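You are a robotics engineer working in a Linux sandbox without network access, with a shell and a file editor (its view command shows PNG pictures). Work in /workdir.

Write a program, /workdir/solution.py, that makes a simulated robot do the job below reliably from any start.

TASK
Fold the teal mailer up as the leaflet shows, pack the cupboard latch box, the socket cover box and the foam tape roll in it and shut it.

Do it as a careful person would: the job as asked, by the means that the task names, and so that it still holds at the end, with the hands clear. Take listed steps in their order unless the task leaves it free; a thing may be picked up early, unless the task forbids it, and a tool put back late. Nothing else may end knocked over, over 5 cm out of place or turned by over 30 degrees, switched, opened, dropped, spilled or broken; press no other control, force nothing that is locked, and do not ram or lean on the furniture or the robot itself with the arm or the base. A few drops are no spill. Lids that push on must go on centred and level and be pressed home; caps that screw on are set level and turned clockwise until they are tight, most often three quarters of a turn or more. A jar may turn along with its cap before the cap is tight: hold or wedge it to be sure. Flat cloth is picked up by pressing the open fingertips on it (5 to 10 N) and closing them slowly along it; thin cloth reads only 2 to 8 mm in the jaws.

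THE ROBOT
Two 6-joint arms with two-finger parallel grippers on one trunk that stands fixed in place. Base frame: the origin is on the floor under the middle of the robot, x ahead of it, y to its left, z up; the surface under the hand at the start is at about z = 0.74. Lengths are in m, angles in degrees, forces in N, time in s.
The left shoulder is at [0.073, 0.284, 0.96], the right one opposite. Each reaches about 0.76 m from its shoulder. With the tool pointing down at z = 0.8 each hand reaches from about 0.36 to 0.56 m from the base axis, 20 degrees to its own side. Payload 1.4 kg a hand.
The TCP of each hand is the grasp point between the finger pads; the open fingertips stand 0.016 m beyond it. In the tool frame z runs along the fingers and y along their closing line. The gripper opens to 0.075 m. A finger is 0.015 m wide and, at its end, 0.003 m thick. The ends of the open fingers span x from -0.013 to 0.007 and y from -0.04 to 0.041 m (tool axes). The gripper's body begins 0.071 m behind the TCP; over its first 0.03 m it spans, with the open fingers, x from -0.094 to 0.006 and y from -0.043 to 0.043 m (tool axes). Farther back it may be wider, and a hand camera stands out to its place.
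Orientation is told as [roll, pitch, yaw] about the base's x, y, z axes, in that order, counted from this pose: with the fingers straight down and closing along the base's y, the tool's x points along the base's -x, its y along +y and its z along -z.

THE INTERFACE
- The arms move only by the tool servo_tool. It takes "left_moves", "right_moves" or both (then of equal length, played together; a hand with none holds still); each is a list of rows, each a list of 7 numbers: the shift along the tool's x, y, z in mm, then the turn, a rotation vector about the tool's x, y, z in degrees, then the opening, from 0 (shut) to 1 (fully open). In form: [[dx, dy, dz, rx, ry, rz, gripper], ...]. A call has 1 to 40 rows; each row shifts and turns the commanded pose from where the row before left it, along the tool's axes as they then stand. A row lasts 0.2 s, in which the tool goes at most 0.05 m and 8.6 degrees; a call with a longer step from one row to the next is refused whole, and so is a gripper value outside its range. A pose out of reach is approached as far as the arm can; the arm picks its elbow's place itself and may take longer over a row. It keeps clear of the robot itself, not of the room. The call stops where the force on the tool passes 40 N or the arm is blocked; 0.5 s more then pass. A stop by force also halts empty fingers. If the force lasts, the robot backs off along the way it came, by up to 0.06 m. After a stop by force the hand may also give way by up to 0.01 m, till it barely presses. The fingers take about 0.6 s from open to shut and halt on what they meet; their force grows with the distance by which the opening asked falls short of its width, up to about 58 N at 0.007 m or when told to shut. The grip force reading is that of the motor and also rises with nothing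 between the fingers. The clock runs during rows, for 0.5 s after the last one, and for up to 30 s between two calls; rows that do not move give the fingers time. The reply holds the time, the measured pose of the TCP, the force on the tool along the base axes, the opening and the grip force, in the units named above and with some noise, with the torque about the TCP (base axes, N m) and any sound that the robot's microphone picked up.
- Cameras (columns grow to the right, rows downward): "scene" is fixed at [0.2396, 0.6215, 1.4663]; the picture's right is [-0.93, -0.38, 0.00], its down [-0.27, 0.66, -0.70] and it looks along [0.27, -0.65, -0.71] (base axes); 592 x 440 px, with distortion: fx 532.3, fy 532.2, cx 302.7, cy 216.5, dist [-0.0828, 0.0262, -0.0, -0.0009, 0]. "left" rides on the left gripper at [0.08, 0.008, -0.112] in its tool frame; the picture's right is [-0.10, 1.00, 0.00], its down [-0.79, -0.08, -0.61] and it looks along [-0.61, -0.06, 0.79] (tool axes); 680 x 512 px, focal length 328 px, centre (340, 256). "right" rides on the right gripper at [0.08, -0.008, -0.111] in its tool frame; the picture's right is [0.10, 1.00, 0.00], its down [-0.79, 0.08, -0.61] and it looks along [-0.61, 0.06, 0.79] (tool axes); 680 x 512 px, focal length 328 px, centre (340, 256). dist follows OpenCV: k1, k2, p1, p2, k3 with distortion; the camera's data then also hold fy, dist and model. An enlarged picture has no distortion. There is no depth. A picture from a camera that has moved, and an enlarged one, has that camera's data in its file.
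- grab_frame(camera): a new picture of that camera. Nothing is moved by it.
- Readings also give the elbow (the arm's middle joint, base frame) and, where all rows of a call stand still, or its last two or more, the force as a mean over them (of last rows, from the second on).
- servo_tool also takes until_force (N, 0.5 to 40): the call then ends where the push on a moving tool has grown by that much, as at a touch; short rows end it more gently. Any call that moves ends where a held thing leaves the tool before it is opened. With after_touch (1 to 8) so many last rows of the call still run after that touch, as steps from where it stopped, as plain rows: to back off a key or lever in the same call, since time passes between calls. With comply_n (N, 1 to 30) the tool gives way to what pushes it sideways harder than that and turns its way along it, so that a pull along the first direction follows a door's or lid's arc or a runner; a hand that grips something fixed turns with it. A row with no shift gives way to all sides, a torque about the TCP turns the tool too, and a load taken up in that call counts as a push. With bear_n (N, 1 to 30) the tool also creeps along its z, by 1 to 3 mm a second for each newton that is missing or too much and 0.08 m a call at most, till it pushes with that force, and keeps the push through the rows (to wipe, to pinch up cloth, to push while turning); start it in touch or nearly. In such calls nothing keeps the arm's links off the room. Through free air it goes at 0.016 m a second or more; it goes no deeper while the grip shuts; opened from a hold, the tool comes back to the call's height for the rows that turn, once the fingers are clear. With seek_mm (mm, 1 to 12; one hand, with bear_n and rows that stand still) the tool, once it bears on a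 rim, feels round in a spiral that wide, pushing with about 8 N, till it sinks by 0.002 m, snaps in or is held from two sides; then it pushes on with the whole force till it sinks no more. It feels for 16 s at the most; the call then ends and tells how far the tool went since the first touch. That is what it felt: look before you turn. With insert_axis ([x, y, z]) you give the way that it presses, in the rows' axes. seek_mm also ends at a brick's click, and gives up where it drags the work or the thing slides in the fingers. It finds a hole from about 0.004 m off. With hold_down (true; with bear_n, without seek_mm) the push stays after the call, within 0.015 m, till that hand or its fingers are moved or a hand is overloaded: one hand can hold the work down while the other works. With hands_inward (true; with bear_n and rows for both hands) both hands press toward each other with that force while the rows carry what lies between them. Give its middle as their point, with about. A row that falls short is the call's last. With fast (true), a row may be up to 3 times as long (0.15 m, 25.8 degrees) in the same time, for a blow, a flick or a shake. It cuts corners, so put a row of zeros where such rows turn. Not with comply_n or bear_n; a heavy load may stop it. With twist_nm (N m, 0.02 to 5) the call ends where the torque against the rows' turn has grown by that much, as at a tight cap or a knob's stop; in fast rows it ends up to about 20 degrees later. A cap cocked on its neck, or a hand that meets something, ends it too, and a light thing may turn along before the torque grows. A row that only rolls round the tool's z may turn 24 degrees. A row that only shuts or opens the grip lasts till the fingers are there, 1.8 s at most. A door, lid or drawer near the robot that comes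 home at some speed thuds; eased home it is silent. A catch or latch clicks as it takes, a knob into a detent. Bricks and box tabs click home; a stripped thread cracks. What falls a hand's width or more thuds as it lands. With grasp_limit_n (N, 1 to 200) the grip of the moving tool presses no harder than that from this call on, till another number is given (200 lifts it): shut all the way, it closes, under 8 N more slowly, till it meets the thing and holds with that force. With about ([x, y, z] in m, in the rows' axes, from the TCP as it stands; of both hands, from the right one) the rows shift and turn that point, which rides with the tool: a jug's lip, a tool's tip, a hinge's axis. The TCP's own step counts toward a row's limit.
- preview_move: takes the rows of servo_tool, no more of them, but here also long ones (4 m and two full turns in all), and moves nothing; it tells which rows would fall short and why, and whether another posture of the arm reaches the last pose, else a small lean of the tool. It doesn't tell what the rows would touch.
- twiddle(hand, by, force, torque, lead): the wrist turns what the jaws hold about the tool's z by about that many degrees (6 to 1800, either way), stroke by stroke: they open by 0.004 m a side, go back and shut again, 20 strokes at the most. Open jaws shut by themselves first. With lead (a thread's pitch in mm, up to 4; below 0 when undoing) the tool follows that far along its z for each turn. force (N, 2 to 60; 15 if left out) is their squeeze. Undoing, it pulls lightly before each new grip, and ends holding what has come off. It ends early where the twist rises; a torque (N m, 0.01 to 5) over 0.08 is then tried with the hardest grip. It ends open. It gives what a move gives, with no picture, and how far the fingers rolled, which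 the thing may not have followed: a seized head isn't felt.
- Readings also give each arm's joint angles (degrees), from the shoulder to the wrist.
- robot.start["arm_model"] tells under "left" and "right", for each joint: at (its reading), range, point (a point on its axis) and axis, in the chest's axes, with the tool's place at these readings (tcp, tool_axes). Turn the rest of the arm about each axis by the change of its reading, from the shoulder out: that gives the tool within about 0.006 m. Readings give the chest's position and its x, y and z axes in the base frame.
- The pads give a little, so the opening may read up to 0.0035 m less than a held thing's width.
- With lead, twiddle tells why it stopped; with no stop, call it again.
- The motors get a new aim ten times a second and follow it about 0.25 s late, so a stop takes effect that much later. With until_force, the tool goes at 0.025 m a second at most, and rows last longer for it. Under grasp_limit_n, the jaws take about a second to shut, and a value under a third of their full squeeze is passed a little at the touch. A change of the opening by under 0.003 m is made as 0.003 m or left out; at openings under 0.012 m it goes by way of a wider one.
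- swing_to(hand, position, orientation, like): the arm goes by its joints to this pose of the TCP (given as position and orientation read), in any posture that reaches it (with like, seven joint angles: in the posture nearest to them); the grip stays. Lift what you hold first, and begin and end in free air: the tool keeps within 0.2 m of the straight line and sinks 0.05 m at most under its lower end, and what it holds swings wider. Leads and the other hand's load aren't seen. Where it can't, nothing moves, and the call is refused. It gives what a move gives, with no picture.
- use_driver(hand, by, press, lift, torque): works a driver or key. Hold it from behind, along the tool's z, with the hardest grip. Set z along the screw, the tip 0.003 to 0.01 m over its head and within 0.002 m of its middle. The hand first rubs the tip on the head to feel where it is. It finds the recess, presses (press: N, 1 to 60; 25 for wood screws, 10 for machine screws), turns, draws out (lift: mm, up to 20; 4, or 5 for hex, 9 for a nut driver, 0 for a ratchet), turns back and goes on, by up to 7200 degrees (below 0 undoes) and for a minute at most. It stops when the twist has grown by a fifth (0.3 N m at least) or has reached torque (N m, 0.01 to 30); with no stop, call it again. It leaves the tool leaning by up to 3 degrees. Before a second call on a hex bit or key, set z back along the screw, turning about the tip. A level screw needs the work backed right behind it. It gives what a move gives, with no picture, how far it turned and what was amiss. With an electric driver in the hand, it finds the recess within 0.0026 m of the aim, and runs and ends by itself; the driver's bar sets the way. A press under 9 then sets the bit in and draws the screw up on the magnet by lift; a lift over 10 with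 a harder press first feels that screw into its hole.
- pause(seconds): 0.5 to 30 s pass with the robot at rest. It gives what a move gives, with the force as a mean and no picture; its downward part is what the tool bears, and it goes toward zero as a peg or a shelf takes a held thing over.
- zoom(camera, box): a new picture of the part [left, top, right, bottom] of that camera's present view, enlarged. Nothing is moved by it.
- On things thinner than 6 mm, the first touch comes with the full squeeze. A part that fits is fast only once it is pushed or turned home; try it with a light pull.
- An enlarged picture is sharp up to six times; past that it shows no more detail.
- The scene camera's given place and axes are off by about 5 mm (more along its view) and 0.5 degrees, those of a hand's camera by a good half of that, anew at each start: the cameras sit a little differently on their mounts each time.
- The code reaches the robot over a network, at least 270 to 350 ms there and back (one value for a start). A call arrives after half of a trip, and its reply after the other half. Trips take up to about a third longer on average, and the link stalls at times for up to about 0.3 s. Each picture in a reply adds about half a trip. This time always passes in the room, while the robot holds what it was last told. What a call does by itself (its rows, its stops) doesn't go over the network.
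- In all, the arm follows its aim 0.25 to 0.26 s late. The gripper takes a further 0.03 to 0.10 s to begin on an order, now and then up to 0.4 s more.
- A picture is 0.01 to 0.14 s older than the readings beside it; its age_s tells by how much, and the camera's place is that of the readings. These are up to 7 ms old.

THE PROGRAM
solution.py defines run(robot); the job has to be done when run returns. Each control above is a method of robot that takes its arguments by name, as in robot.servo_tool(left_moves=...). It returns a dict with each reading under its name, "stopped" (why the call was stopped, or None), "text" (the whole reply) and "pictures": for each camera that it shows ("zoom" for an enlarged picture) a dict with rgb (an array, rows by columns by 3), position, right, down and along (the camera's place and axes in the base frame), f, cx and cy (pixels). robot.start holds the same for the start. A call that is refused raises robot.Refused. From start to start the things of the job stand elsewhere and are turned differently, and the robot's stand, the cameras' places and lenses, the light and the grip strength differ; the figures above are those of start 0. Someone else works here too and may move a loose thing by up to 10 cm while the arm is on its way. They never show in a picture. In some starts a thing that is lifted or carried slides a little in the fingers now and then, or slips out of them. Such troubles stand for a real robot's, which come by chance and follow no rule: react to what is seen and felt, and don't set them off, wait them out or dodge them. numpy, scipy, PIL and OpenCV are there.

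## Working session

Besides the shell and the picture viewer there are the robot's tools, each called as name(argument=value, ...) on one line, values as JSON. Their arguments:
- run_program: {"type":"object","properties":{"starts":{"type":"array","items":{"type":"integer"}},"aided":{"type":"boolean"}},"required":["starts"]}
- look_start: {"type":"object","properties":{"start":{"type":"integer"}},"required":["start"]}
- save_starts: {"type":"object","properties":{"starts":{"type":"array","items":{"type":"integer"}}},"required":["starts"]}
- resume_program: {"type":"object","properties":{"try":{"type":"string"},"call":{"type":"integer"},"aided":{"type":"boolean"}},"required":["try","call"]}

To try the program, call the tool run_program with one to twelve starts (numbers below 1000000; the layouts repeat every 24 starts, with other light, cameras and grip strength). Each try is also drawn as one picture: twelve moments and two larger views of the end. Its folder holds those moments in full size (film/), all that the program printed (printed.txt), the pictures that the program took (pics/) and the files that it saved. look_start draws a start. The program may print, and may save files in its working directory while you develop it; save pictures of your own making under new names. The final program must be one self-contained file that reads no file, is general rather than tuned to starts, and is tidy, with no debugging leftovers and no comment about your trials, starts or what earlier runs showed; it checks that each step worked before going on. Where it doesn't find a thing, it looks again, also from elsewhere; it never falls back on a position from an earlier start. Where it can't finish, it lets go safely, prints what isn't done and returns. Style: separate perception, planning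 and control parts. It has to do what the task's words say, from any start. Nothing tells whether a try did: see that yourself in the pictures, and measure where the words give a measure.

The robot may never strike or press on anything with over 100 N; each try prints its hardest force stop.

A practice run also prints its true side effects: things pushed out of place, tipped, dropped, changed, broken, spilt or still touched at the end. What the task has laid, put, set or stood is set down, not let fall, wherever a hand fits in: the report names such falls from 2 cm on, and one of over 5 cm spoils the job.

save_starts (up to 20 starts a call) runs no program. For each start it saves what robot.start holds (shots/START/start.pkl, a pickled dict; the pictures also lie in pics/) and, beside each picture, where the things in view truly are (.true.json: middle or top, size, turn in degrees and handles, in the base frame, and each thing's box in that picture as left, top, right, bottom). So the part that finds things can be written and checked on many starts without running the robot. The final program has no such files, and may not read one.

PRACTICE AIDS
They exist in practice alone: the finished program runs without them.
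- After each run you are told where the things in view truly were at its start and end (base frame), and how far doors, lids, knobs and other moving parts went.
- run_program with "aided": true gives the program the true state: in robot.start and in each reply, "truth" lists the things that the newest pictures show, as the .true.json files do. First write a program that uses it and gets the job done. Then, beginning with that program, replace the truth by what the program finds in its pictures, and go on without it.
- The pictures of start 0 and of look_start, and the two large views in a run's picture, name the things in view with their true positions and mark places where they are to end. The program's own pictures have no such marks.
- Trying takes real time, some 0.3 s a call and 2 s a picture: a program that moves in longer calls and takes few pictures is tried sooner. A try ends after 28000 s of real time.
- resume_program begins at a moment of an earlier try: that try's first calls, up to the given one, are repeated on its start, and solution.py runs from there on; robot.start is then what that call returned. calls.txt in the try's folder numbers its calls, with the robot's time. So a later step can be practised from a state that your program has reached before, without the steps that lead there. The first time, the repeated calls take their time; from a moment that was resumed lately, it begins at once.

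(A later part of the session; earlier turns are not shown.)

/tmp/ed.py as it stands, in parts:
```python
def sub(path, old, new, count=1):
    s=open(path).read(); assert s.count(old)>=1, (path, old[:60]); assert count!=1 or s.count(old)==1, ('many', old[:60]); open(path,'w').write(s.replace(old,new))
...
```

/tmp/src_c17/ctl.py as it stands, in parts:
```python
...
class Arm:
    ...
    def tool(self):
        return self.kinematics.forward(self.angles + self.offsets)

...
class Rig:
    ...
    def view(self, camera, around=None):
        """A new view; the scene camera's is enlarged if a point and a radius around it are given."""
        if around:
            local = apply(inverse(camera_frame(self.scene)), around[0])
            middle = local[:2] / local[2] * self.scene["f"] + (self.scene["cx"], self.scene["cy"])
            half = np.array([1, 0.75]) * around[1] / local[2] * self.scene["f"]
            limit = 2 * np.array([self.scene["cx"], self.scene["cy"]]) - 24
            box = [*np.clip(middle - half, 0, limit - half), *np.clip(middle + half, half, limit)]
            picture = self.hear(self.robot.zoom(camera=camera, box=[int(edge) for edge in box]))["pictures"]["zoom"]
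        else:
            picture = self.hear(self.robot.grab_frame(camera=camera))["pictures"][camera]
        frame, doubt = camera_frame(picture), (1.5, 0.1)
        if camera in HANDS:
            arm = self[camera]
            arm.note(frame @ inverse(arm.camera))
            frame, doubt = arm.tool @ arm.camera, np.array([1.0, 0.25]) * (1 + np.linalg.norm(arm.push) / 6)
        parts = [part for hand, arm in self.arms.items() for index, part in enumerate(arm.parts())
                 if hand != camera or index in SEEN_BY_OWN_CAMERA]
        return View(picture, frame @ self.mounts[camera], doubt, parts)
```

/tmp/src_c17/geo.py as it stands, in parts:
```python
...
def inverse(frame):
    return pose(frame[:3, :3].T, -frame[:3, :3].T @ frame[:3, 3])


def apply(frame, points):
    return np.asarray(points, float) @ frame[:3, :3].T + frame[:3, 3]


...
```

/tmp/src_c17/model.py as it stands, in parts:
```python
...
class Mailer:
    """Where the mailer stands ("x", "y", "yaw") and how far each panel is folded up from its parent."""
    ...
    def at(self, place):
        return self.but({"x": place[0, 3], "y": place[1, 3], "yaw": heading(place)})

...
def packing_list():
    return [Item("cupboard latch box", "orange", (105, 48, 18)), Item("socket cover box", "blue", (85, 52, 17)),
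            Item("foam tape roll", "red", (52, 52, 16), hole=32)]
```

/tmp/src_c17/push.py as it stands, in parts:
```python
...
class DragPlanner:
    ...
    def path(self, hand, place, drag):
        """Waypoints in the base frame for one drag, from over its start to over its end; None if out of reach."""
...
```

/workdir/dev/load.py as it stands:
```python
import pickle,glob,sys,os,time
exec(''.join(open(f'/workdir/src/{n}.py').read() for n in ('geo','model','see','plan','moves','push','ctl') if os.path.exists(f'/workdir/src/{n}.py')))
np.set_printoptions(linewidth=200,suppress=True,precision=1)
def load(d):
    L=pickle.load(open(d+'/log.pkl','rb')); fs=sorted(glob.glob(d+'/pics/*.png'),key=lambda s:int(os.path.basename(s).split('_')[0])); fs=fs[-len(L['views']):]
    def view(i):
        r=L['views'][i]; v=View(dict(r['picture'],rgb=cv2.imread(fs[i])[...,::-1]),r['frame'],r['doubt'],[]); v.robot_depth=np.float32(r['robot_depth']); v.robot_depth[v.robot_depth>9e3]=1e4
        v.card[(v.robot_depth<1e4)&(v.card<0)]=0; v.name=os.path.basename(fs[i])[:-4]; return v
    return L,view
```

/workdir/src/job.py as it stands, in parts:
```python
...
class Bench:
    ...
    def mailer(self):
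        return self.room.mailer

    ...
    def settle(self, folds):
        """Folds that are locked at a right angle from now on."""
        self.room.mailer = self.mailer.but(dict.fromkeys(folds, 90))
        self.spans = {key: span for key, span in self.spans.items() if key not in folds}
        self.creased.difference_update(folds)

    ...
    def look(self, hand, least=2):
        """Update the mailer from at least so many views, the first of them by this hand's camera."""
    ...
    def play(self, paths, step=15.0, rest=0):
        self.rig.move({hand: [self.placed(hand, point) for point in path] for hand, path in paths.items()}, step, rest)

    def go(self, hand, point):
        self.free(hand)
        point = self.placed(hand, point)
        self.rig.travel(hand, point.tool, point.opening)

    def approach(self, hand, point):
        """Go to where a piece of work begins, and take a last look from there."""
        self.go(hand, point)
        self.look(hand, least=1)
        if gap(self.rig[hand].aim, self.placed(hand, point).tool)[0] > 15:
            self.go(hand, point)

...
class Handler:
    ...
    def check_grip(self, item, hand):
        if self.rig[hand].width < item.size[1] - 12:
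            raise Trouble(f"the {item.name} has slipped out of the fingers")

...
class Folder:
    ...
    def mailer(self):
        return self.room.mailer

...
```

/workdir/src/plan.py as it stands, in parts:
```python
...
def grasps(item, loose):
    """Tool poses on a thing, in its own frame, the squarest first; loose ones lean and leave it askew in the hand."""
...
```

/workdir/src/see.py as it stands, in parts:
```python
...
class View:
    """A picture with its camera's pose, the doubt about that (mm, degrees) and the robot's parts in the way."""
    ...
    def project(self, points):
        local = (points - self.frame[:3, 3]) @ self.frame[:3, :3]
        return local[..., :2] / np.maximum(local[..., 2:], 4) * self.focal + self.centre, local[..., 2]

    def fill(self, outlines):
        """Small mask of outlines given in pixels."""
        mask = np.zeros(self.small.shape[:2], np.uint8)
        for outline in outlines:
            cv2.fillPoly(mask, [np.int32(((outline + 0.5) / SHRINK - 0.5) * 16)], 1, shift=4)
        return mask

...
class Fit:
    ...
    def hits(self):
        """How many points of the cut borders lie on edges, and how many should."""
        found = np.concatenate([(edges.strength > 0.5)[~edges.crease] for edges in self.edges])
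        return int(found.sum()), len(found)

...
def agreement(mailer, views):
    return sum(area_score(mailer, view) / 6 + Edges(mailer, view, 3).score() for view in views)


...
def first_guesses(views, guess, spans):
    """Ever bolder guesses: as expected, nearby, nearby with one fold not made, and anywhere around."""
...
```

```bash
cd /workdir; cat src/plan.py
```

```text
# ======================================================================= planning: postures and routes

STAND_FRONT = 165.0  # the robot's own stand reaches nearly this far forward
MIRROR = np.diag([1.0, -1.0, 1.0, 1.0])
SIGHT_ORIGIN = np.array([80.0, 0.0, -112.0])  # a hand's camera, in its tool frame
SIGHT_LINE = unit([-0.33, 0.0, 0.94])         # the middle of what the fingers leave of its view


class Waypoint(NamedTuple):
    """A tool pose, the force with which a point of the hand is to push there, and the opening (None: as it is)."""

    tool: np.ndarray
    push: tuple = (0, 0, 0)
    opening: float = None
    contact: tuple = FINGERTIPS


def lean(yaw=0.0, roll=0.0, pitch=0.0):
    """Fingers down and turned by yaw; then roll > 0 points them toward +Y, pitch > 0 toward +X."""
    return turn("y", -pitch) @ turn("x", roll) @ turn("z", yaw) @ FINGERS_DOWN


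def fingertip(point, rotation, across=0.0, along=0.0):
    """Tool pose that puts the fingertips (or a spot that far off them along the tool's y and x) at a point."""
    return pose(rotation, np.asarray(point, float) - rotation @ [along, across, TIP])


def backed(tool, distance):
    return tool @ pose(None, (0, 0, -distance))


def for_hand(hand, tool):
    """A pose written for the left hand, mirrored for the right one."""
    return tool if hand == "left" else MIRROR @ tool @ MIRROR


def standby(hand):
    return for_hand(hand, pose(lean(), (345, 310, 930)))


def posture_for(arm, goal, slack=3.0):
    """Joint angles that reach a pose with some slack to the limits and clear of the stand, or None."""
    kinematics = arm.kinematics
    wrist = apply(goal, (-44, 0, -150)) - kinematics.points[0]
    corners = apply(goal, [(95, 0, -111), (6, 45, -90), (6, -45, -90), (-94, 45, -90), (-94, -45, -90), (-44, 0, -190)])
    if np.linalg.norm(wrist) > 590 or np.any((corners[:, 0] < STAND_FRONT) & (corners[:, 2] < 900)):
        return None
    guess = np.array([np.degrees(np.arctan2(wrist[1], wrist[0])) * kinematics.axes[0, 2], 30, 90, 55, 90, 0])
    seen = kinematics.forward(guess)[:3, :3].T @ goal[:3, 0]
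    sense = kinematics.axes[5] @ kinematics.tool[:3, 2]
    guess[5] = np.clip(sense * np.degrees(np.arctan2(seen[1], seen[0])), -110, 110)
    angles, miss = kinematics.solve(goal, guess)
    room = np.minimum(angles - arm.offsets - kinematics.limits[:, 0], kinematics.limits[:, 1] - angles + arm.offsets)
    return angles if miss < 0.5 and room.min() > slack and 25 < angles[2] < 165 - 2 * slack else None


class Room:
    """What is known to stand around the robot."""

    def __init__(self):
        self.mailer, self.table, self.items = None, None, packing_list()

    def spare(self, arm, angles, other_arm):
        """By how much an arm in this posture is farther than it has to be from everything."""
        tool, joints, _ = arm.kinematics.chain(angles)
        points = np.vstack(hand_parts(tool, arm.opening) + link_parts(joints)[1:] + [apply(tool, arm.load)])
        spares = [points[:, 2].min() - TABLE_Z - 30, np.maximum(points[:, 0] - STAND_FRONT, points[:, 2] - 900).min(),
                  other_arm.query(points, distance_upper_bound=100)[0].min() - 35]
        if self.mailer:
            spares.append(self.mailer.distance(points) - 14)
        if self.table:
            spares.append(self.table.leaflet_distance(points).min() - 15)
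        return min(spares)


def routes(arm, end, room, other_arm):
    """Runs of postures that lead to another one, straight or by way of lifts; the short and clear ones come first."""
    start, forward = arm.posture + arm.offsets, arm.kinematics.forward
    low, high = arm.kinematics.limits.T + arm.offsets

    def lifts(angles):
        tool = forward(angles)
        raised = [backed(tool, 50), shifted(tool, (0, 0, 80)), shifted(backed(tool, 50), (0, 60 * SIDES[arm.hand], 70))]
        return [[]] + [[np.clip(arm.kinematics.solve(goal, angles)[0], low + 4, high - 4)] for goal in raised]

    def spread(stops):
        return np.vstack([np.linspace(a, b, int(np.abs(b - a).max() / 5.5) + 2)[1:] for a, b in zip(stops, stops[1:])])

    def intrusion(postures):
        spares = np.array([room.spare(arm, angles, other_arm) for angles in postures])
        steps = np.arange(len(spares))
        allowed = np.minimum(0, np.minimum(at_start + 3 * steps, at_end + 3 * steps[::-1]) - 1)
        return (np.minimum(0, spares - allowed) ** 2).sum()

    def candidates():
        yield spread([start, end])
        middles, leaving, arriving = ([], [posture_for(arm, standby(arm.hand))]), lifts(start), lifts(end)
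        detours = [spread([start, *a, *b, *c, end]) for a in leaving for b in middles for c in arriving]
        yield from sorted(detours[1:], key=len)

    at_start, at_end, tight = room.spare(arm, start, other_arm), room.spare(arm, end, other_arm), []
    for route in candidates():
        cost = intrusion(route)
        if cost <= 4:
            yield route
        else:
            tight.append((cost, route))
    yield from (route for cost, route in sorted(tight, key=lambda pair: pair[0])[:3])


def viewpoints(arm, target, room, other_arm, distances, spare=15.0):
    """Postures from which the hand's camera has a point in view."""
    found = []
    for yaw, roll, pitch in lattice((-120, 40, 5), (-54, 18, 5), (-15, 30, 4)):
        for distance in distances:
            rotation = for_hand(arm.hand, pose(lean(yaw, roll, pitch)))[:3, :3]
            angles = posture_for(arm, pose(rotation, target - rotation @ (SIGHT_ORIGIN + distance * SIGHT_LINE)), 8)
            if angles is not None and room.spare(arm, angles, other_arm) > spare:
                found.append(angles)
    return found


def varied_tour(postures, start, count):
    """So many postures that differ most from each other, in a short order."""
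    postures, chosen = np.array(postures), [0]
    while len(chosen) < min(count, len(postures)):
        apart = np.linalg.norm((postures[:, None] - postures[chosen]) * (2, 2, 1, 1, 1, 0.5), axis=2)
        chosen.append(int(apart.min(1).argmax()))
    tour = [start]
    while chosen:
        nearest = min(chosen, key=lambda index: np.abs(postures[index] - tour[-1]).max())
        chosen.remove(nearest)
        tour.append(postures[nearest])
    return tour[1:]


# ======================================================================= planning: grasps

GRASP_HEIGHT = 6.0  # of the fingertips over the bottom of a thing


def grasps(item, loose):
    """Tool poses on a thing, in its own frame, the squarest first; loose ones lean and leave it askew in the hand."""
    found, slants = [], lattice((0, 36, 5), (-20, 20, 5), (-6, 6, 3), (0, 18, 2)) if loose else [(0, 0, 0, 0)]
    for yaw in range(0, 360, 30) if item.round else (0, 180):
        for pitch, skew, roll, shift in slants:
            if not (item.round and (skew or shift)):
                height = GRASP_HEIGHT + abs(roll) / 2 + pitch / 12
                tool = fingertip((-shift, 0, height), turn("z", skew) @ lean(0, roll, pitch))
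                found.append((pitch + 1.5 * abs(skew) + 3 * abs(roll) + shift, pose(turn("z", yaw)) @ tool))
    return [tool for _, tool in sorted(found, key=lambda pair: pair[0])]


def can_grasp(arm, tool):
    return (not any(np.all(np.less(gap(tool, refused), (30, 14))) for refused in arm.refused)
            and all(posture_for(arm, goal) is not None for goal in (tool, backed(tool, 70))))


def cramp(tool):
    """By how much a hand is nearer to the robot's own stand than it should be."""
    return max(0, STAND_FRONT + 10 - np.vstack(hand_parts(tool, OPEN))[:, 0].min())


def choose_grasp(arm, item, place, others, loose):
    """The squarest grasp that the arm reaches with its open hand clear of the other things, or None.

    A loose one may also be cramped, as little as can be.
    """
    cramped = []
    for grasp in grasps(item, loose):
        hand = np.vstack(hand_parts(place @ grasp, OPEN))
        body = hand[hand[:, 2] > TABLE_Z + 10]
        if all(thing.distance(body) > 6 for thing in others) and can_grasp(arm, place @ grasp):
            if not cramp(place @ grasp):
                return grasp
            cramped.append(grasp)
    return min(cramped, key=lambda grasp: cramp(place @ grasp)) if cramped and loose else None


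def parking_place(arm, item, grasp, others, room):
    """A free place far to the arm's side, where the thing can be set down with this grasp and taken up squarely.

    One with room and reach to spare is preferred.
    """
    def awkwardness(spot):
        x, y, yaw = spot
        return max(485 - y, (y - 485) / 5) + 0.15 * abs(x - 380) + 40 * abs(cos_sin(yaw)[1])

    spots = sorted(lattice((265, 535, 19), (385, 565, 13), (-180, 150, 12)), key=awkwardness)
    for spare, (x, y, yaw) in product((1, 0), spots):
        place = on_table(x, y * SIDES[arm.hand], yaw)
        hull, farther = apply(place, item.hull), shifted(place, spare * np.array([12, 8 * SIDES[arm.hand], 0]))
        if (room.table.margin(hull).min() > 22 and not cramp(place @ grasp)
                and all(thing.distance(hull) > (20 if thing is room.mailer else 30 + 15 * spare) for thing in others)
                and can_grasp(arm, place @ grasp)
                and all(choose_grasp(arm, item, near, others, False) is not None for near in (farther, place))):
            return place
    raise Trouble(f"there is no room to set the {item.name} aside")
```

```bash
cd /workdir; cat > dev/t10.py <<'EOF'
"""replay the looks made with a thing in hand, with and without the thing masked"""
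exec(open('/workdir/dev/load.py').read())
from multiprocessing import Pool
def mask(v, part):
    pixels, depth = v.project(part)
    if depth.max() > 15:
        m = cv2.dilate(v.fill([cv2.convexHull(np.float32(pixels[depth > 15]))[:, 0]]), np.ones((3, 3)))
        v.robot_depth[m > 0] = np.minimum(v.robot_depth[m > 0], depth.mean())
    v.card[(v.robot_depth<1e4)&(v.card<0)]=0
def why(views, guess, doubt):
    fits=[]
    for start in first_guesses(views, guess, {}):
        fits.append(settle(views, guess.at(start.place), doubt, {}, start))
        best = max(fits, key=lambda fit: agreement(fit.mailer, fit.views)); f,e=best.hits()
        if f > (0.6 if len(fits) > 1 else 0.75) * e: break
    sd=np.sqrt(np.diag(best.covariance)[:3])
    return f"{f}/{e} n{len(fits)} sd{sd.round(2).tolist()} d{(best.mailer.values[:3]-guess.values[:3]).round(1).tolist()}"
def work(d):
    L,view=load(d); out=[]; items=packing_list(); k=0
    for i,r in enumerate(L['looks']):
        if r['step']!=11: continue
        calls=[c for n,c in sorted(L['calls'].items()) if n<L['views'][r['first']]['n']]
        w=calls[-1]['reply'][r['hand']+'_width']*1000
        if not 40<w<56 or calls[-1]['reply'][r['hand']+'_grip_force']<8: continue
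        item=items[min(k,2)]; k+=1
        guess=Mailer(r['guess']); tool=calls[-1]['arms'][r['hand']]['aim']
        hull=apply(tool@inverse(grasps(item,False)[0]),item.hull)
        n=r['last']-r['first']
        res=[]
        for masked in (0,1):
            vs=[view(j) for j in range(r['first'],r['first']+2)]
            if masked:
                for v in vs: mask(v,hull)
            res.append(why(vs,guess,r['doubt']))
        out.append(f"{os.path.basename(d)} {item.name[:4]} views{n} | {res[0]} | {res[1]} | final {(r['estimate'][:3]-r['guess'][:3]).round(1).tolist()}")
    return out
if __name__=='__main__':
    with Pool(6) as p:
        for o in p.map(work,sorted(os.path.dirname(f) for f in glob.glob('runs/082*/log.pkl'))): print('\n'.join(o))
EOF
nproc; time python3 dev/t10.py
```

```text
2
082_start132 cupb views3 | 139/241 n3 sd[1.49, 1.36, 0.33] d[-1.7, 3.8, 0.2] | 141/205 n2 sd[1.49, 1.37, 0.33] d[-1.7, 3.7, 0.2] | final [-1.1, 1.8, 0.3]
082_start132 sock views2 | 145/179 n1 sd[1.51, 1.31, 0.37] d[0.5, -2.8, -0.3] | 138/167 n1 sd[1.57, 1.35, 0.41] d[0.6, -2.7, -0.4] | final [0.5, -2.8, -0.3]
082_start132 foam views2 | 135/185 n2 sd[1.47, 1.37, 0.33] d[0.8, 1.6, -1.3] | 144/183 n1 sd[1.5, 1.38, 0.36] d[0.8, 1.4, -1.4] | final [0.8, 1.6, -1.3]
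082_start133 cupb views3 | 186/335 n3 sd[1.41, 1.32, 0.26] d[-0.4, 1.2, 0.1] | 185/241 n1 sd[1.41, 1.32, 0.26] d[-0.4, 1.3, 0.1] | final [0.5, -0.2, 0.1]
082_start133 sock views2 | 126/198 n2 sd[1.38, 1.3, 0.31] d[-1.6, 2.1, 0.3] | 129/181 n2 sd[1.38, 1.3, 0.31] d[-1.6, 2.1, 0.3] | final [-1.6, 2.1, 0.3]
082_start133 foam views2 | 155/234 n2 sd[1.34, 1.3, 0.29] d[0.8, -1.4, -0.2] | 144/196 n2 sd[1.38, 1.44, 0.32] d[1.0, -1.2, -0.0] | final [0.8, -1.4, -0.2]
082_start144 cupb views2 | 153/253 n2 sd[1.47, 1.31, 0.25] d[-1.2, 2.2, 0.1] | 155/203 n1 sd[1.47, 1.31, 0.25] d[-1.2, 2.2, 0.1] | final [-1.2, 2.2, 0.1]
082_start144 sock views2 | 333/401 n1 sd[1.3, 1.2, 0.16] d[1.8, -1.8, 2.0] | 330/383 n1 sd[1.31, 1.2, 0.16] d[1.8, -1.8, 2.0] | final [1.8, -1.8, 2.0]
082_start144 foam views2 | 329/394 n1 sd[1.26, 1.22, 0.16] d[1.9, -0.7, -1.1] | 325/377 n1 sd[1.3, 1.25, 0.16] d[1.8, -0.7, -1.1] | final [1.9, -0.7, -1.1]
082_start145 cupb views2 | 102/124 n1 sd[1.38, 1.36, 0.39] d[0.6, -0.2, 0.5] | 103/113 n1 sd[1.38, 1.35, 0.39] d[0.6, -0.2, 0.5] | final [0.6, -0.2, 0.5]
082_start145 sock views3 | 140/238 n3 sd[1.39, 1.34, 0.26] d[-1.3, -1.2, 0.5] | 123/168 n2 sd[1.42, 1.36, 0.26] d[-1.3, -1.2, 0.5] | final [-2.1, 0.4, 1.0]
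082_start145 foam views2 | 166/273 n2 sd[1.42, 1.39, 0.32] d[1.1, -2.1, -0.6] | 145/193 n1 sd[1.43, 1.39, 0.32] d[0.9, -2.3, -0.5] | final [1.1, -2.1, -0.6]
082_start146 cupb views4 | 163/321 n3 sd[1.46, 1.35, 0.39] d[-0.4, -0.1, 0.1] | 157/214 n2 sd[1.46, 1.35, 0.39] d[-0.4, -0.1, 0.1] | final [-0.6, -1.1, -0.1]
082_start146 sock views3 | 90/167 n3 sd[1.52, 1.43, 0.45] d[-3.5, 0.1, 1.0] | 77/106 n2 sd[1.52, 1.44, 0.46] d[-3.5, -0.0, 1.0] | final [-3.6, 2.0, 1.1]
082_start146 foam views2 | 79/124 n2 sd[1.54, 1.46, 0.45] d[0.2, -2.3, -0.2] | 81/108 n2 sd[1.56, 1.45, 0.44] d[0.7, -2.2, -0.1] | final [0.2, -2.3, -0.2]
082_start147 cupb views4 | 149/261 n3 sd[1.59, 1.36, 0.36] d[-1.0, 0.6, -0.0] | 149/205 n2 sd[1.6, 1.37, 0.37] d[-1.1, 0.7, -0.1] | final [0.4, 0.0, -0.0]
082_start147 sock views2 | 144/208 n2 sd[1.5, 1.33, 0.31] d[-0.4, -1.2, 0.0] | 144/190 n1 sd[1.51, 1.33, 0.31] d[-0.4, -1.2, 0.0] | final [-0.4, -1.2, 0.0]
082_start147 foam views2 | 167/275 n2 sd[1.45, 1.31, 0.29] d[2.4, -0.5, -1.3] | 160/208 n1 sd[1.48, 1.33, 0.3] d[2.3, -0.5, -1.4] | final [2.4, -0.5, -1.3]
082_start148 cupb views2 | 220/335 n2 sd[1.47, 1.36, 0.25] d[0.3, 0.4, 0.3] | 219/252 n1 sd[1.48, 1.37, 0.25] d[0.3, 0.4, 0.3] | final [0.3, 0.4, 0.3]
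082_start148 sock views3 | 150/252 n3 sd[1.38, 1.32, 0.26] d[-1.2, -1.7, -0.4] | 139/192 n2 sd[1.39, 1.33, 0.26] d[-1.2, -1.7, -0.4] | final [-1.9, -0.5, -0.3]
082_start148 foam views2 | 132/190 n2 sd[1.34, 1.38, 0.3] d[2.4, -0.2, -1.6] | 125/165 n1 sd[1.41, 1.43, 0.32] d[2.3, -0.5, -1.6] | final [2.4, -0.2, -1.6]
082_start149 cupb views2 | 127/202 n2 sd[1.47, 1.33, 0.33] d[-0.6, -0.3, 0.0] | 128/153 n1 sd[1.47, 1.33, 0.32] d[-0.6, -0.2, 0.0] | final [-0.6, -0.3, 0.0]
082_start149 sock views2 | 103/151 n2 sd[1.43, 1.34, 0.35] d[2.4, -2.0, -0.2] | 104/134 n1 sd[1.44, 1.34, 0.34] d[2.4, -2.1, -0.2] | final [2.4, -2.0, -0.2]
082_start149 foam views2 | 148/201 n2 sd[1.4, 1.34, 0.28] d[1.4, 1.3, -1.1] | 144/183 n1 sd[1.45, 1.38, 0.28] d[1.4, 1.2, -1.1] | final [1.4, 1.3, -1.1]
082_start150 cupb views3 | 129/234 n3 sd[1.41, 1.32, 0.25] d[-1.3, 1.0, 0.2] | 125/151 n1 sd[1.41, 1.32, 0.26] d[-1.3, 1.2, 0.2] | final [-1.3, -0.3, 0.3]
082_start150 sock views2 | 85/128 n2 sd[1.76, 1.43, 0.43] d[-2.4, 0.8, 0.1] | 71/79 n1 sd[1.77, 1.43, 0.45] d[-2.4, 0.8, 0.1] | final [-2.4, 0.8, 0.1]
082_start150 foam views2 | 76/119 n2 sd[1.77, 1.52, 0.46] d[-0.5, 0.3, 0.1] | 72/86 n1 sd[1.78, 1.51, 0.47] d[0.0, 0.7, -0.3] | final [-0.5, 0.3, 0.1]
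082_start151 cupb views4 | 146/278 n3 sd[1.6, 1.38, 0.24] d[-0.2, -0.5, 0.0] | 144/202 n2 sd[1.61, 1.41, 0.25] d[-0.2, -0.4, 0.1] | final [0.9, -0.6, 0.1]
082_start151 sock views2 | 232/292 n1 sd[1.51, 1.31, 0.29] d[0.1, 1.2, 1.4] | 227/274 n1 sd[1.52, 1.32, 0.28] d[0.2, 1.2, 1.4] | final [0.1, 1.2, 1.4]
082_start151 foam views2 | 227/296 n1 sd[1.48, 1.29, 0.27] d[1.8, -0.8, -0.7] | 222/278 n1 sd[1.52, 1.32, 0.28] d[1.7, -0.8, -0.7] | final [1.8, -0.8, -0.7]
082_start152 cupb views2 | 192/317 n2 sd[1.36, 1.33, 0.28] d[-3.2, 2.8, 0.2] | 189/227 n1 sd[1.36, 1.33, 0.28] d[-3.2, 2.9, 0.2] | final [-3.2, 2.8, 0.2]
082_start152 sock views2 | 136/181 n2 sd[1.36, 1.32, 0.33] d[-2.2, 0.5, 1.1] | 131/154 n1 sd[1.38, 1.33, 0.34] d[-2.3, 0.4, 1.2] | final [-2.2, 0.5, 1.1]
082_start152 foam views2 | 133/180 n2 sd[1.36, 1.35, 0.34] d[0.2, -0.5, -0.1] | 128/154 n1 sd[1.38, 1.36, 0.35] d[0.3, -0.5, -0.2] | final [0.2, -0.5, -0.1]
082_start153 cupb views3 | 201/337 n3 sd[1.4, 1.33, 0.25] d[-0.6, -0.1, -0.1] | 191/242 n1 sd[1.4, 1.34, 0.26] d[-0.6, -0.1, -0.1] | final [-0.6, -1.3, -0.1]
082_start153 sock views2 | 165/240 n2 sd[1.34, 1.3, 0.29] d[-1.0, 1.3, 0.7] | 155/192 n1 sd[1.35, 1.31, 0.28] d[-1.1, 1.2, 0.7] | final [-1.0, 1.3, 0.7]
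082_start153 foam views2 | 154/243 n2 sd[1.34, 1.32, 0.28] d[1.2, -1.5, -0.4] | 153/195 n1 sd[1.35, 1.33, 0.29] d[1.1, -1.6, -0.5] | final [1.2, -1.5, -0.4]
real	0m7.039s
user	0m12.575s
sys	0m0.330s
```

```bash
cd /workdir; sed -n '/^class Folder/,/^class SideWall/p' src/job.py; grep -l "slipped\|not in the fingers" runs/*/log.txt | tr '\n' ' '; echo; for f in runs/0[6-8]*/log.txt; do awk -v f=$f '/== /{s=$3} (s==2||s==11) && /TROUBLE/{print f, s, $0}' $f; done | cut -c1-200
```

```text
class Folder:
    """The leaflet's steps up to the open tray."""

    def __init__(self, bench):
        self.bench, self.rig, self.room = bench, bench.rig, bench.room
        self.overfolded = set()

    @property
    def mailer(self):
        return self.room.mailer

    @property
    def lid_hand(self):
        """The hand on the lid's side while the mailer lies sideways."""
        return "left" if wrap(self.mailer["yaw"]) > 0 else "right"

    def lay_sideways(self):
        """With the lid to one side, each hand has room behind one of the long walls."""
        bench, planner = self.bench, DragPlanner(self.rig.arms, self.room.table, self.room.items)

        def arrived():
            return off_sideways(self.mailer["x"] + 1j * self.mailer["y"], self.mailer["yaw"], self.room.table) < 1

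        def drag(_):
            for hand, path, expected in planner.next_drags(self.mailer.place):
                with suppress(OutOfReach):
                    bench.clear(other(hand))
                    self.rig.travel(hand, path[0], 0)
                    self.rig.move({hand: path[1:]}, step=13)
                    self.room.mailer = self.mailer.at(expected)
                    return bench.look(hand)
            raise Trouble("no part of the blank is within reach")

        bench.clear()
        bench.look("left", least=3)
        bench.ensure("turn the blank", arrived, drag, tries=20)

    def edge_height(self, name, point):
        return on_panel(self.mailer, name, (*point, 0))[0][2]

    def raise_front(self):
        bench, holder = self.bench, self.lid_hand
        hand = other(holder)

        def advance(attempt):
            bench.hold(holder, "from the lid's side")
            if self.mailer["front"] < 4:
                way_in, lift, way_out = lift_front(-30 - 8 * (attempt % 3))
                bench.approach(hand, way_in[0])
                bench.play({hand: way_in}, step=20)
                bench.expect({"front": (0, 9, 35)})
                bench.play({hand: lift, holder: [stay(0, 0, -24)] * 3 + [stay(-9, 0, -24)]}, step=6)
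                bench.play({hand: way_out, holder: [stay(0, 0, -18)]}, step=12)
            else:
                hook, (fold, way_out) = hook_front(), fold_front()
                bench.go(hand, hook[0])
                bench.expect({"front": (0, 77, 100)})
                bench.play({hand: hook}, step=10)
                bench.play({hand: fold}, step=12)
                self.rig.wait(6)
                bench.play({hand: way_out}, step=18)
            bench.look(hand)

        bench.ensure("raise the front wall", lambda: self.mailer["front"] > 58, advance, tries=8)

    def work_place(self, y, yaw):
        """As far out as the hands like it, if the table's edge and the leaflet allow."""
        table, reaches = self.room.table, np.arange(WORK_X, 369, -5)
        free = [x for x in reaches if table.leaflet_distance(np.array([x, y, TABLE_Z])) > STRIP_END + 25]
        return on_table(max(table.front + 68, free[0] if free else reaches[-1]), y, yaw)

    def raise_back(self):
        bench, hand = self.bench, self.lid_hand
        bench.carry(self.work_place(-30 * SIDES[hand], 93 * SIDES[hand]), 30, 7)

        def advance(attempt):
            bench.hold(other(hand), "from the front")
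            if self.edge_height("flap", (LID_END, 0)) < 11:
                way_in, lift, way_out = lift_lid(-10 + 12 * (attempt % 3))
                bench.approach(hand, way_in[0])
                bench.play({hand: way_in}, step=20)
                bench.expect({"back": (0, 4, 25), "lid": (0, 2, 25)})
                bench.play({hand: lift}, step=8, rest=3)
                bench.play({hand: way_out}, step=18)
            else:
                if self.mailer["back"] < 30:
                    swing, way_out = swing_lid()
                    bench.go(hand, swing[0])
                    bench.expect({"back": (0, 45, 90), "lid": (-5, 9, 70), "flap": (-5, 0, 25)})
                    bench.play({hand: swing}, step=16, rest=10)
                    bench.play({hand: way_out}, step=20)
                fold, way_out = fold_back()
                bench.go(hand, fold[0])
                bench.expect({"back": (0, 58, 90)})
                bench.play({hand: fold}, step=12)
                self.rig.wait(6)
                bench.play({hand: way_out}, step=14)
            bench.look(hand)

        bench.ensure("raise the back wall", lambda: self.mailer["back"] > 48, advance, tries=8)

    def set_wall(self, wall, hand, yaw):
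        """Bend a wall far enough over that it springs back to nearly upright."""
        bench, hands = self.bench, (hand, other(hand))
        way_in, both, alone, way_out = (dict(zip(hands, part)) for part in overfold(yaw, 161))

        def bend(_):
            bench.carry(self.work_place(-30 * SIDES[self.lid_hand], 93 * SIDES[self.lid_hand]), 50, 12)
            for each in hands:
                if gap(self.rig[each].aim, bench.placed(each, way_in[each][0]).tool)[0] > 30:
                    bench.go(each, way_in[each][0]._replace(tool=backed(way_in[each][0].tool, 50)))
            bench.play(way_in, step=20)
            bench.expect({"back": (50, 84, 100), "front": (50, 84 if wall == "front" else 78, 100)})
            bench.creased.update(f"{side} {wall} ear" for side in SIDES)
            bench.play(both, step=10)
            bench.play(alone, step=8)
            self.rig.wait(8)
            bench.play(way_out, step=12)
            self.overfolded.add(wall)
            bench.look(hand, least=3)

        def upright():
            return wall in self.overfolded and self.mailer[wall] > 79

        bench.ensure(f"set the {wall} wall upright", upright, bend, tries=4)

    def set_walls(self):
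        self.set_wall("back", self.lid_hand, BACK)
        self.set_wall("front", other(self.lid_hand), FRONT)
        for hand in HANDS:
            self.rig.move({hand: [backed(self.rig[hand].aim, 50)]})

    def face_robot(self):
        self.bench.carry(self.work_place(0, 0), 20, 10)
        self.bench.carry(on_table(WORK_X, 0, 0), 10, 3)

    def fold_ears(self, hands=HANDS[::-1]):
        """An ear that stands out ever so little catches the side wall, so each has to stay a little too far in."""
        bench = self.bench
        for hand, wall in product(hands, ("front", "back")):
            name = f"{hand} {wall} ear"

            def fold(attempt):
                top = (151 if wall == "front" else 159) + 4 * attempt
                bench.centre()
                bench.hold(other(hand), "inside")
                bench.approach(hand, fold_ear(self.mailer, wall, top)[0][0])
                way_in, sweep, way_out = fold_ear(self.mailer, wall, top)
                bench.play({hand: way_in}, step=25)
                bench.expect({name: (-25, 97, 125), wall: (50, self.mailer[wall] - 5, 95)})
                bench.play({hand: sweep}, step=10)
                self.rig.wait(8)
                bench.play({hand: way_out})
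                bench.look(hand)

            bench.ensure(f"fold the {name} in", lambda: self.mailer[name] > 93, fold)

    def straighten_walls(self, hand):
        """The ears of a wall that leans outward stand too high for the side wall's top to close over them."""
        bench = self.bench
        for wall, least in product(("back", "front"), (82, 78, 75)):
            if self.mailer[wall] < least:
                bench.hold(other(hand), "inside", 22)
                way_in, nudge, way_out = straighten(self.mailer, wall)
                bench.go(hand, way_in[0])
                bench.play({hand: way_in[1:]}, step=25)
                bench.expect({wall: (50, 84, 100)})
                bench.play({hand: nudge}, step=8, rest=12)
                bench.play({hand: way_out})
                bench.look(hand)


class SideWall:
runs/059_start0/log.txt runs/059_start17/log.txt runs/067_start10/log.txt 
runs/066_start4/log.txt 2 174 TROUBLE 127 a move was stopped: stopped in row 3 (left hand): the held thing left the tool; the commanded pose is now the measured one
runs/067_start0/log.txt 11 1300 TROUBLE 882 the cupboard latch box cannot be located
runs/067_start0/log.txt 11 1332 TROUBLE 898 the mailer is not to be made out
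runs/067_start0/log.txt 11 1340 TROUBLE 900 a pose is out of the right arm's reach
runs/067_start0/log.txt 11 1427 TROUBLE 970 could not slide the mailer to its place
runs/067_start0/log.txt 11 1434 TROUBLE 976 the left arm would meet the robot or a joint's end
runs/067_start0/log.txt 11 1434 TROUBLE 980 the left arm would meet the robot or a joint's end
runs/067_start10/log.txt 11 1053 TROUBLE 644 the cupboard latch box is not in the fingers
runs/067_start10/log.txt 11 1091 TROUBLE 665 the mailer is not to be made out
runs/067_start10/log.txt 11 1216 TROUBLE 740 the mailer is not to be made out
runs/067_start10/log.txt 11 1251 TROUBLE 769 the socket cover box is out of reach
runs/067_start10/log.txt 11 1270 TROUBLE 784 a move fell short
runs/067_start10/log.txt 11 1318 TROUBLE 824 the socket cover box is out of reach
runs/067_start10/log.txt 11 1340 TROUBLE 839 a move fell short
runs/067_start12/log.txt 11 1197 TROUBLE 732 the cupboard latch box is not to be seen
runs/067_start12/log.txt 11 1234 TROUBLE 750 the mailer is not to be made out
runs/067_start2/log.txt 11 940 TROUBLE 607 the cupboard latch box cannot be located
runs/067_start2/log.txt 11 977 TROUBLE 625 the mailer is not to be made out
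runs/067_start2/log.txt 11 1034 TROUBLE 655 the mailer is not to be made out
runs/067_start2/log.txt 11 1087 TROUBLE 677 the mailer is not to be made out
runs/067_start2/log.txt 11 1118 TROUBLE 691 the mailer is not to be made out
runs/067_start2/log.txt 11 1169 TROUBLE 714 the mailer is not to be made out
runs/067_start2/log.txt 11 1188 TROUBLE 728 a move was stopped: stopped in row 3 (left hand): the held thing left the tool; the commanded pose is now the measured one
runs/067_start2/log.txt 11 1222 TROUBLE 746 the mailer is not to be made out
runs/067_start2/log.txt 11 1297 TROUBLE 791 the mailer is not to be made out
runs/067_start2/log.txt 11 1357 TROUBLE 829 the mailer is not to be made out
runs/067_start2/log.txt 11 1357 TROUBLE 829 a pose is out of the right arm's reach
runs/067_start2/log.txt 11 1388 TROUBLE 850 the mailer is not to be made out
runs/067_start2/log.txt 11 1394 TROUBLE 852 a pose is out of the right arm's reach
runs/067_start2/log.txt 11 1413 TROUBLE 864 the mailer is not to be made out
runs/067_start2/log.txt 11 1440 TROUBLE 878 the mailer is not to be made out
runs/067_start2/log.txt 11 1492 TROUBLE 900 the mailer is not to be made out
runs/067_start2/log.txt 11 1523 TROUBLE 914 the mailer is not to be made out
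runs/067_start2/log.txt 11 1574 TROUBLE 937 the mailer is not to be made out
runs/067_start2/log.txt 11 1620 TROUBLE 964 the mailer is not to be made out
runs/067_start2/log.txt 11 1620 TROUBLE 964 a pose is out of the right arm's reach
runs/067_start2/log.txt 11 1652 TROUBLE 985 the mailer is not to be made out
runs/067_start2/log.txt 11 1658 TROUBLE 987 a pose is out of the right arm's reach
runs/067_start4/log.txt 11 1105 TROUBLE 673 the cupboard latch box cannot be located
runs/067_start4/log.txt 11 1137 TROUBLE 689 the mailer is not to be made out
runs/067_start4/log.txt 11 1146 TROUBLE 691 a pose is out of the right arm's reach
runs/067_start4/log.txt 11 1152 TROUBLE 697 the mailer is not to be made out
runs/067_start4/log.txt 11 1171 TROUBLE 708 the mailer is not to be made out
runs/069_start15/log.txt 2 207 TROUBLE 141 stopped in row 3 (right hand): the held thing left the tool
runs/070_start26/log.txt 11 1075 TROUBLE 671 the cupboard latch box is out of reach
runs/070_start26/log.txt 11 1127 TROUBLE 706 the cupboard latch box is out of reach
runs/070_start26/log.txt 11 1180 TROUBLE 741 the cupboard latch box is out of reach
runs/070_start26/log.txt 11 1233 TROUBLE 776 could not pack the cupboard latch box
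runs/070_start26/log.txt 11 1236 TROUBLE 781 the cupboard latch box is out of reach
runs/070_start34/log.txt 11 1021 TROUBLE 619 the socket cover box is out of reach
runs/070_start36/log.txt 11 1270 TROUBLE 764 stopped in row 5 (right hand): the held thing left the tool
runs/075_start62/log.txt 2 176 TROUBLE 135 stopped in row 3 (left hand): the held thing left the tool
runs/076_start87/log.txt 2 148 TROUBLE 103 stopped in row 16 (left hand): the held thing left the tool
runs/076_start95/log.txt 2 199 TROUBLE 145 the right arm would meet the robot or a joint's end
runs/082_start149/log.txt 11 989 TROUBLE 634 the socket cover box is out of reach
runs/082_start149/log.txt 11 1062 TROUBLE 679 the socket cover box is out of reach
runs/082_start150/log.txt 2 195 TROUBLE 158 stopped in row 4 (left hand): the held thing left the tool
runs/082_start151/log.txt 2 141 TROUBLE 101 stopped in row 1 (right hand): the held thing left the tool
```

```bash
cd /workdir; python3 - <<'EOF'
exec(open('/tmp/ed.py').read())
sub('src/ctl.py','''        return View(picture, frame @ self.mounts[camera], doubt, parts)''','''        loads = [apply(arm.tool, arm.load) for arm in self.arms.values() if len(arm.load)]
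        return View(picture, frame @ self.mounts[camera], doubt, parts + loads)''')
sub('src/job.py','''    def approach(self, hand, point):
        """Go to where a piece of work begins, and take a last look from there."""
        self.go(hand, point)
        self.look(hand, least=1)
''','''    def approach(self, hand, point, least=1):
        """Go to where a piece of work begins, and take a last look from there."""
        self.go(hand, point)
        self.look(hand, least)
''')
sub('src/job.py','''        bench.go(hand, way_in[0])
        self.check_grip(item, hand)
        bench.look(hand)
        bench.play({hand: way_in[1:]}, step=20)
''','''        bench.approach(hand, way_in[0], least=2)
        self.check_grip(item, hand)
        bench.play({hand: way_in[1:]}, step=20)
''')
EOF
python3 dev/m.py 085_start171 4 0.5 501 502 625 626 712 713 836 837 876 969 970 980; cat dev/e7.py; cat dev/e1.py
```

```text
runs/085_start171 12
PLAIN = [[0.43, -0.122], [0.295, -0.092]]
INJECT = True; SKIPPED = set()
_lock = SideWall.lock
def lock(self, rounds):
    h = self.hand
    if not MOCK: peek(h, f'rolled w={self.rig[h].width:.0f}', [f'{h} {p}' for p in ('outer', 'top', 'inner', 'front ear', 'back ear')] + ['front', 'back'])
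    if INJECT and h not in SKIPPED and not MOCK:
        SKIPPED.add(h); say('SKIP lock', h, self.rig.clicks, loud=True); rounds = 0
    _lock(self, rounds)
SideWall.lock = lock
_coax = SideWall.coax
def coax(self):
    w = self.rig[self.hand].width; _coax(self)
    if w > 14: say('coaxed', round(w), round(self.rig[self.hand].width), loud=True)
SideWall.coax = coax
def run(robot):
    global INJECT
    c = [t['centre'][:2] for t in robot.start.get('truth', []) if t['name'] == 'teal mailer']
    INJECT = not any(c and np.linalg.norm(np.subtract(c[0], p)) < 0.004 for p in PLAIN)
    steps(robot)
_play = Bench.play
def play(self, paths, *a, **k):
    h = list(paths)[0]
    _play(self, paths, *a, **k)
    if MOCK: return
    label = f'n{ROBOT.n} w={self.rig[h].width:.1f}/{self.rig[h].opening:.0f} P={np.linalg.norm(self.rig[h].push):.0f} tip={apply(inverse(self.mailer.place) @ self.rig[h].tool, FINGERTIPS).round()}'
    if STEP in (9, 10) and paths[h][-1].contact == PALM_EDGE:
        if self.rig.clicks < 2: peek(h, label, [f'{h} {p}' for p in ('outer', 'top', 'inner', 'front ear', 'back ear')] + ['front', 'back'])
Bench.play = play
def run(robot):
    steps(robot)
```

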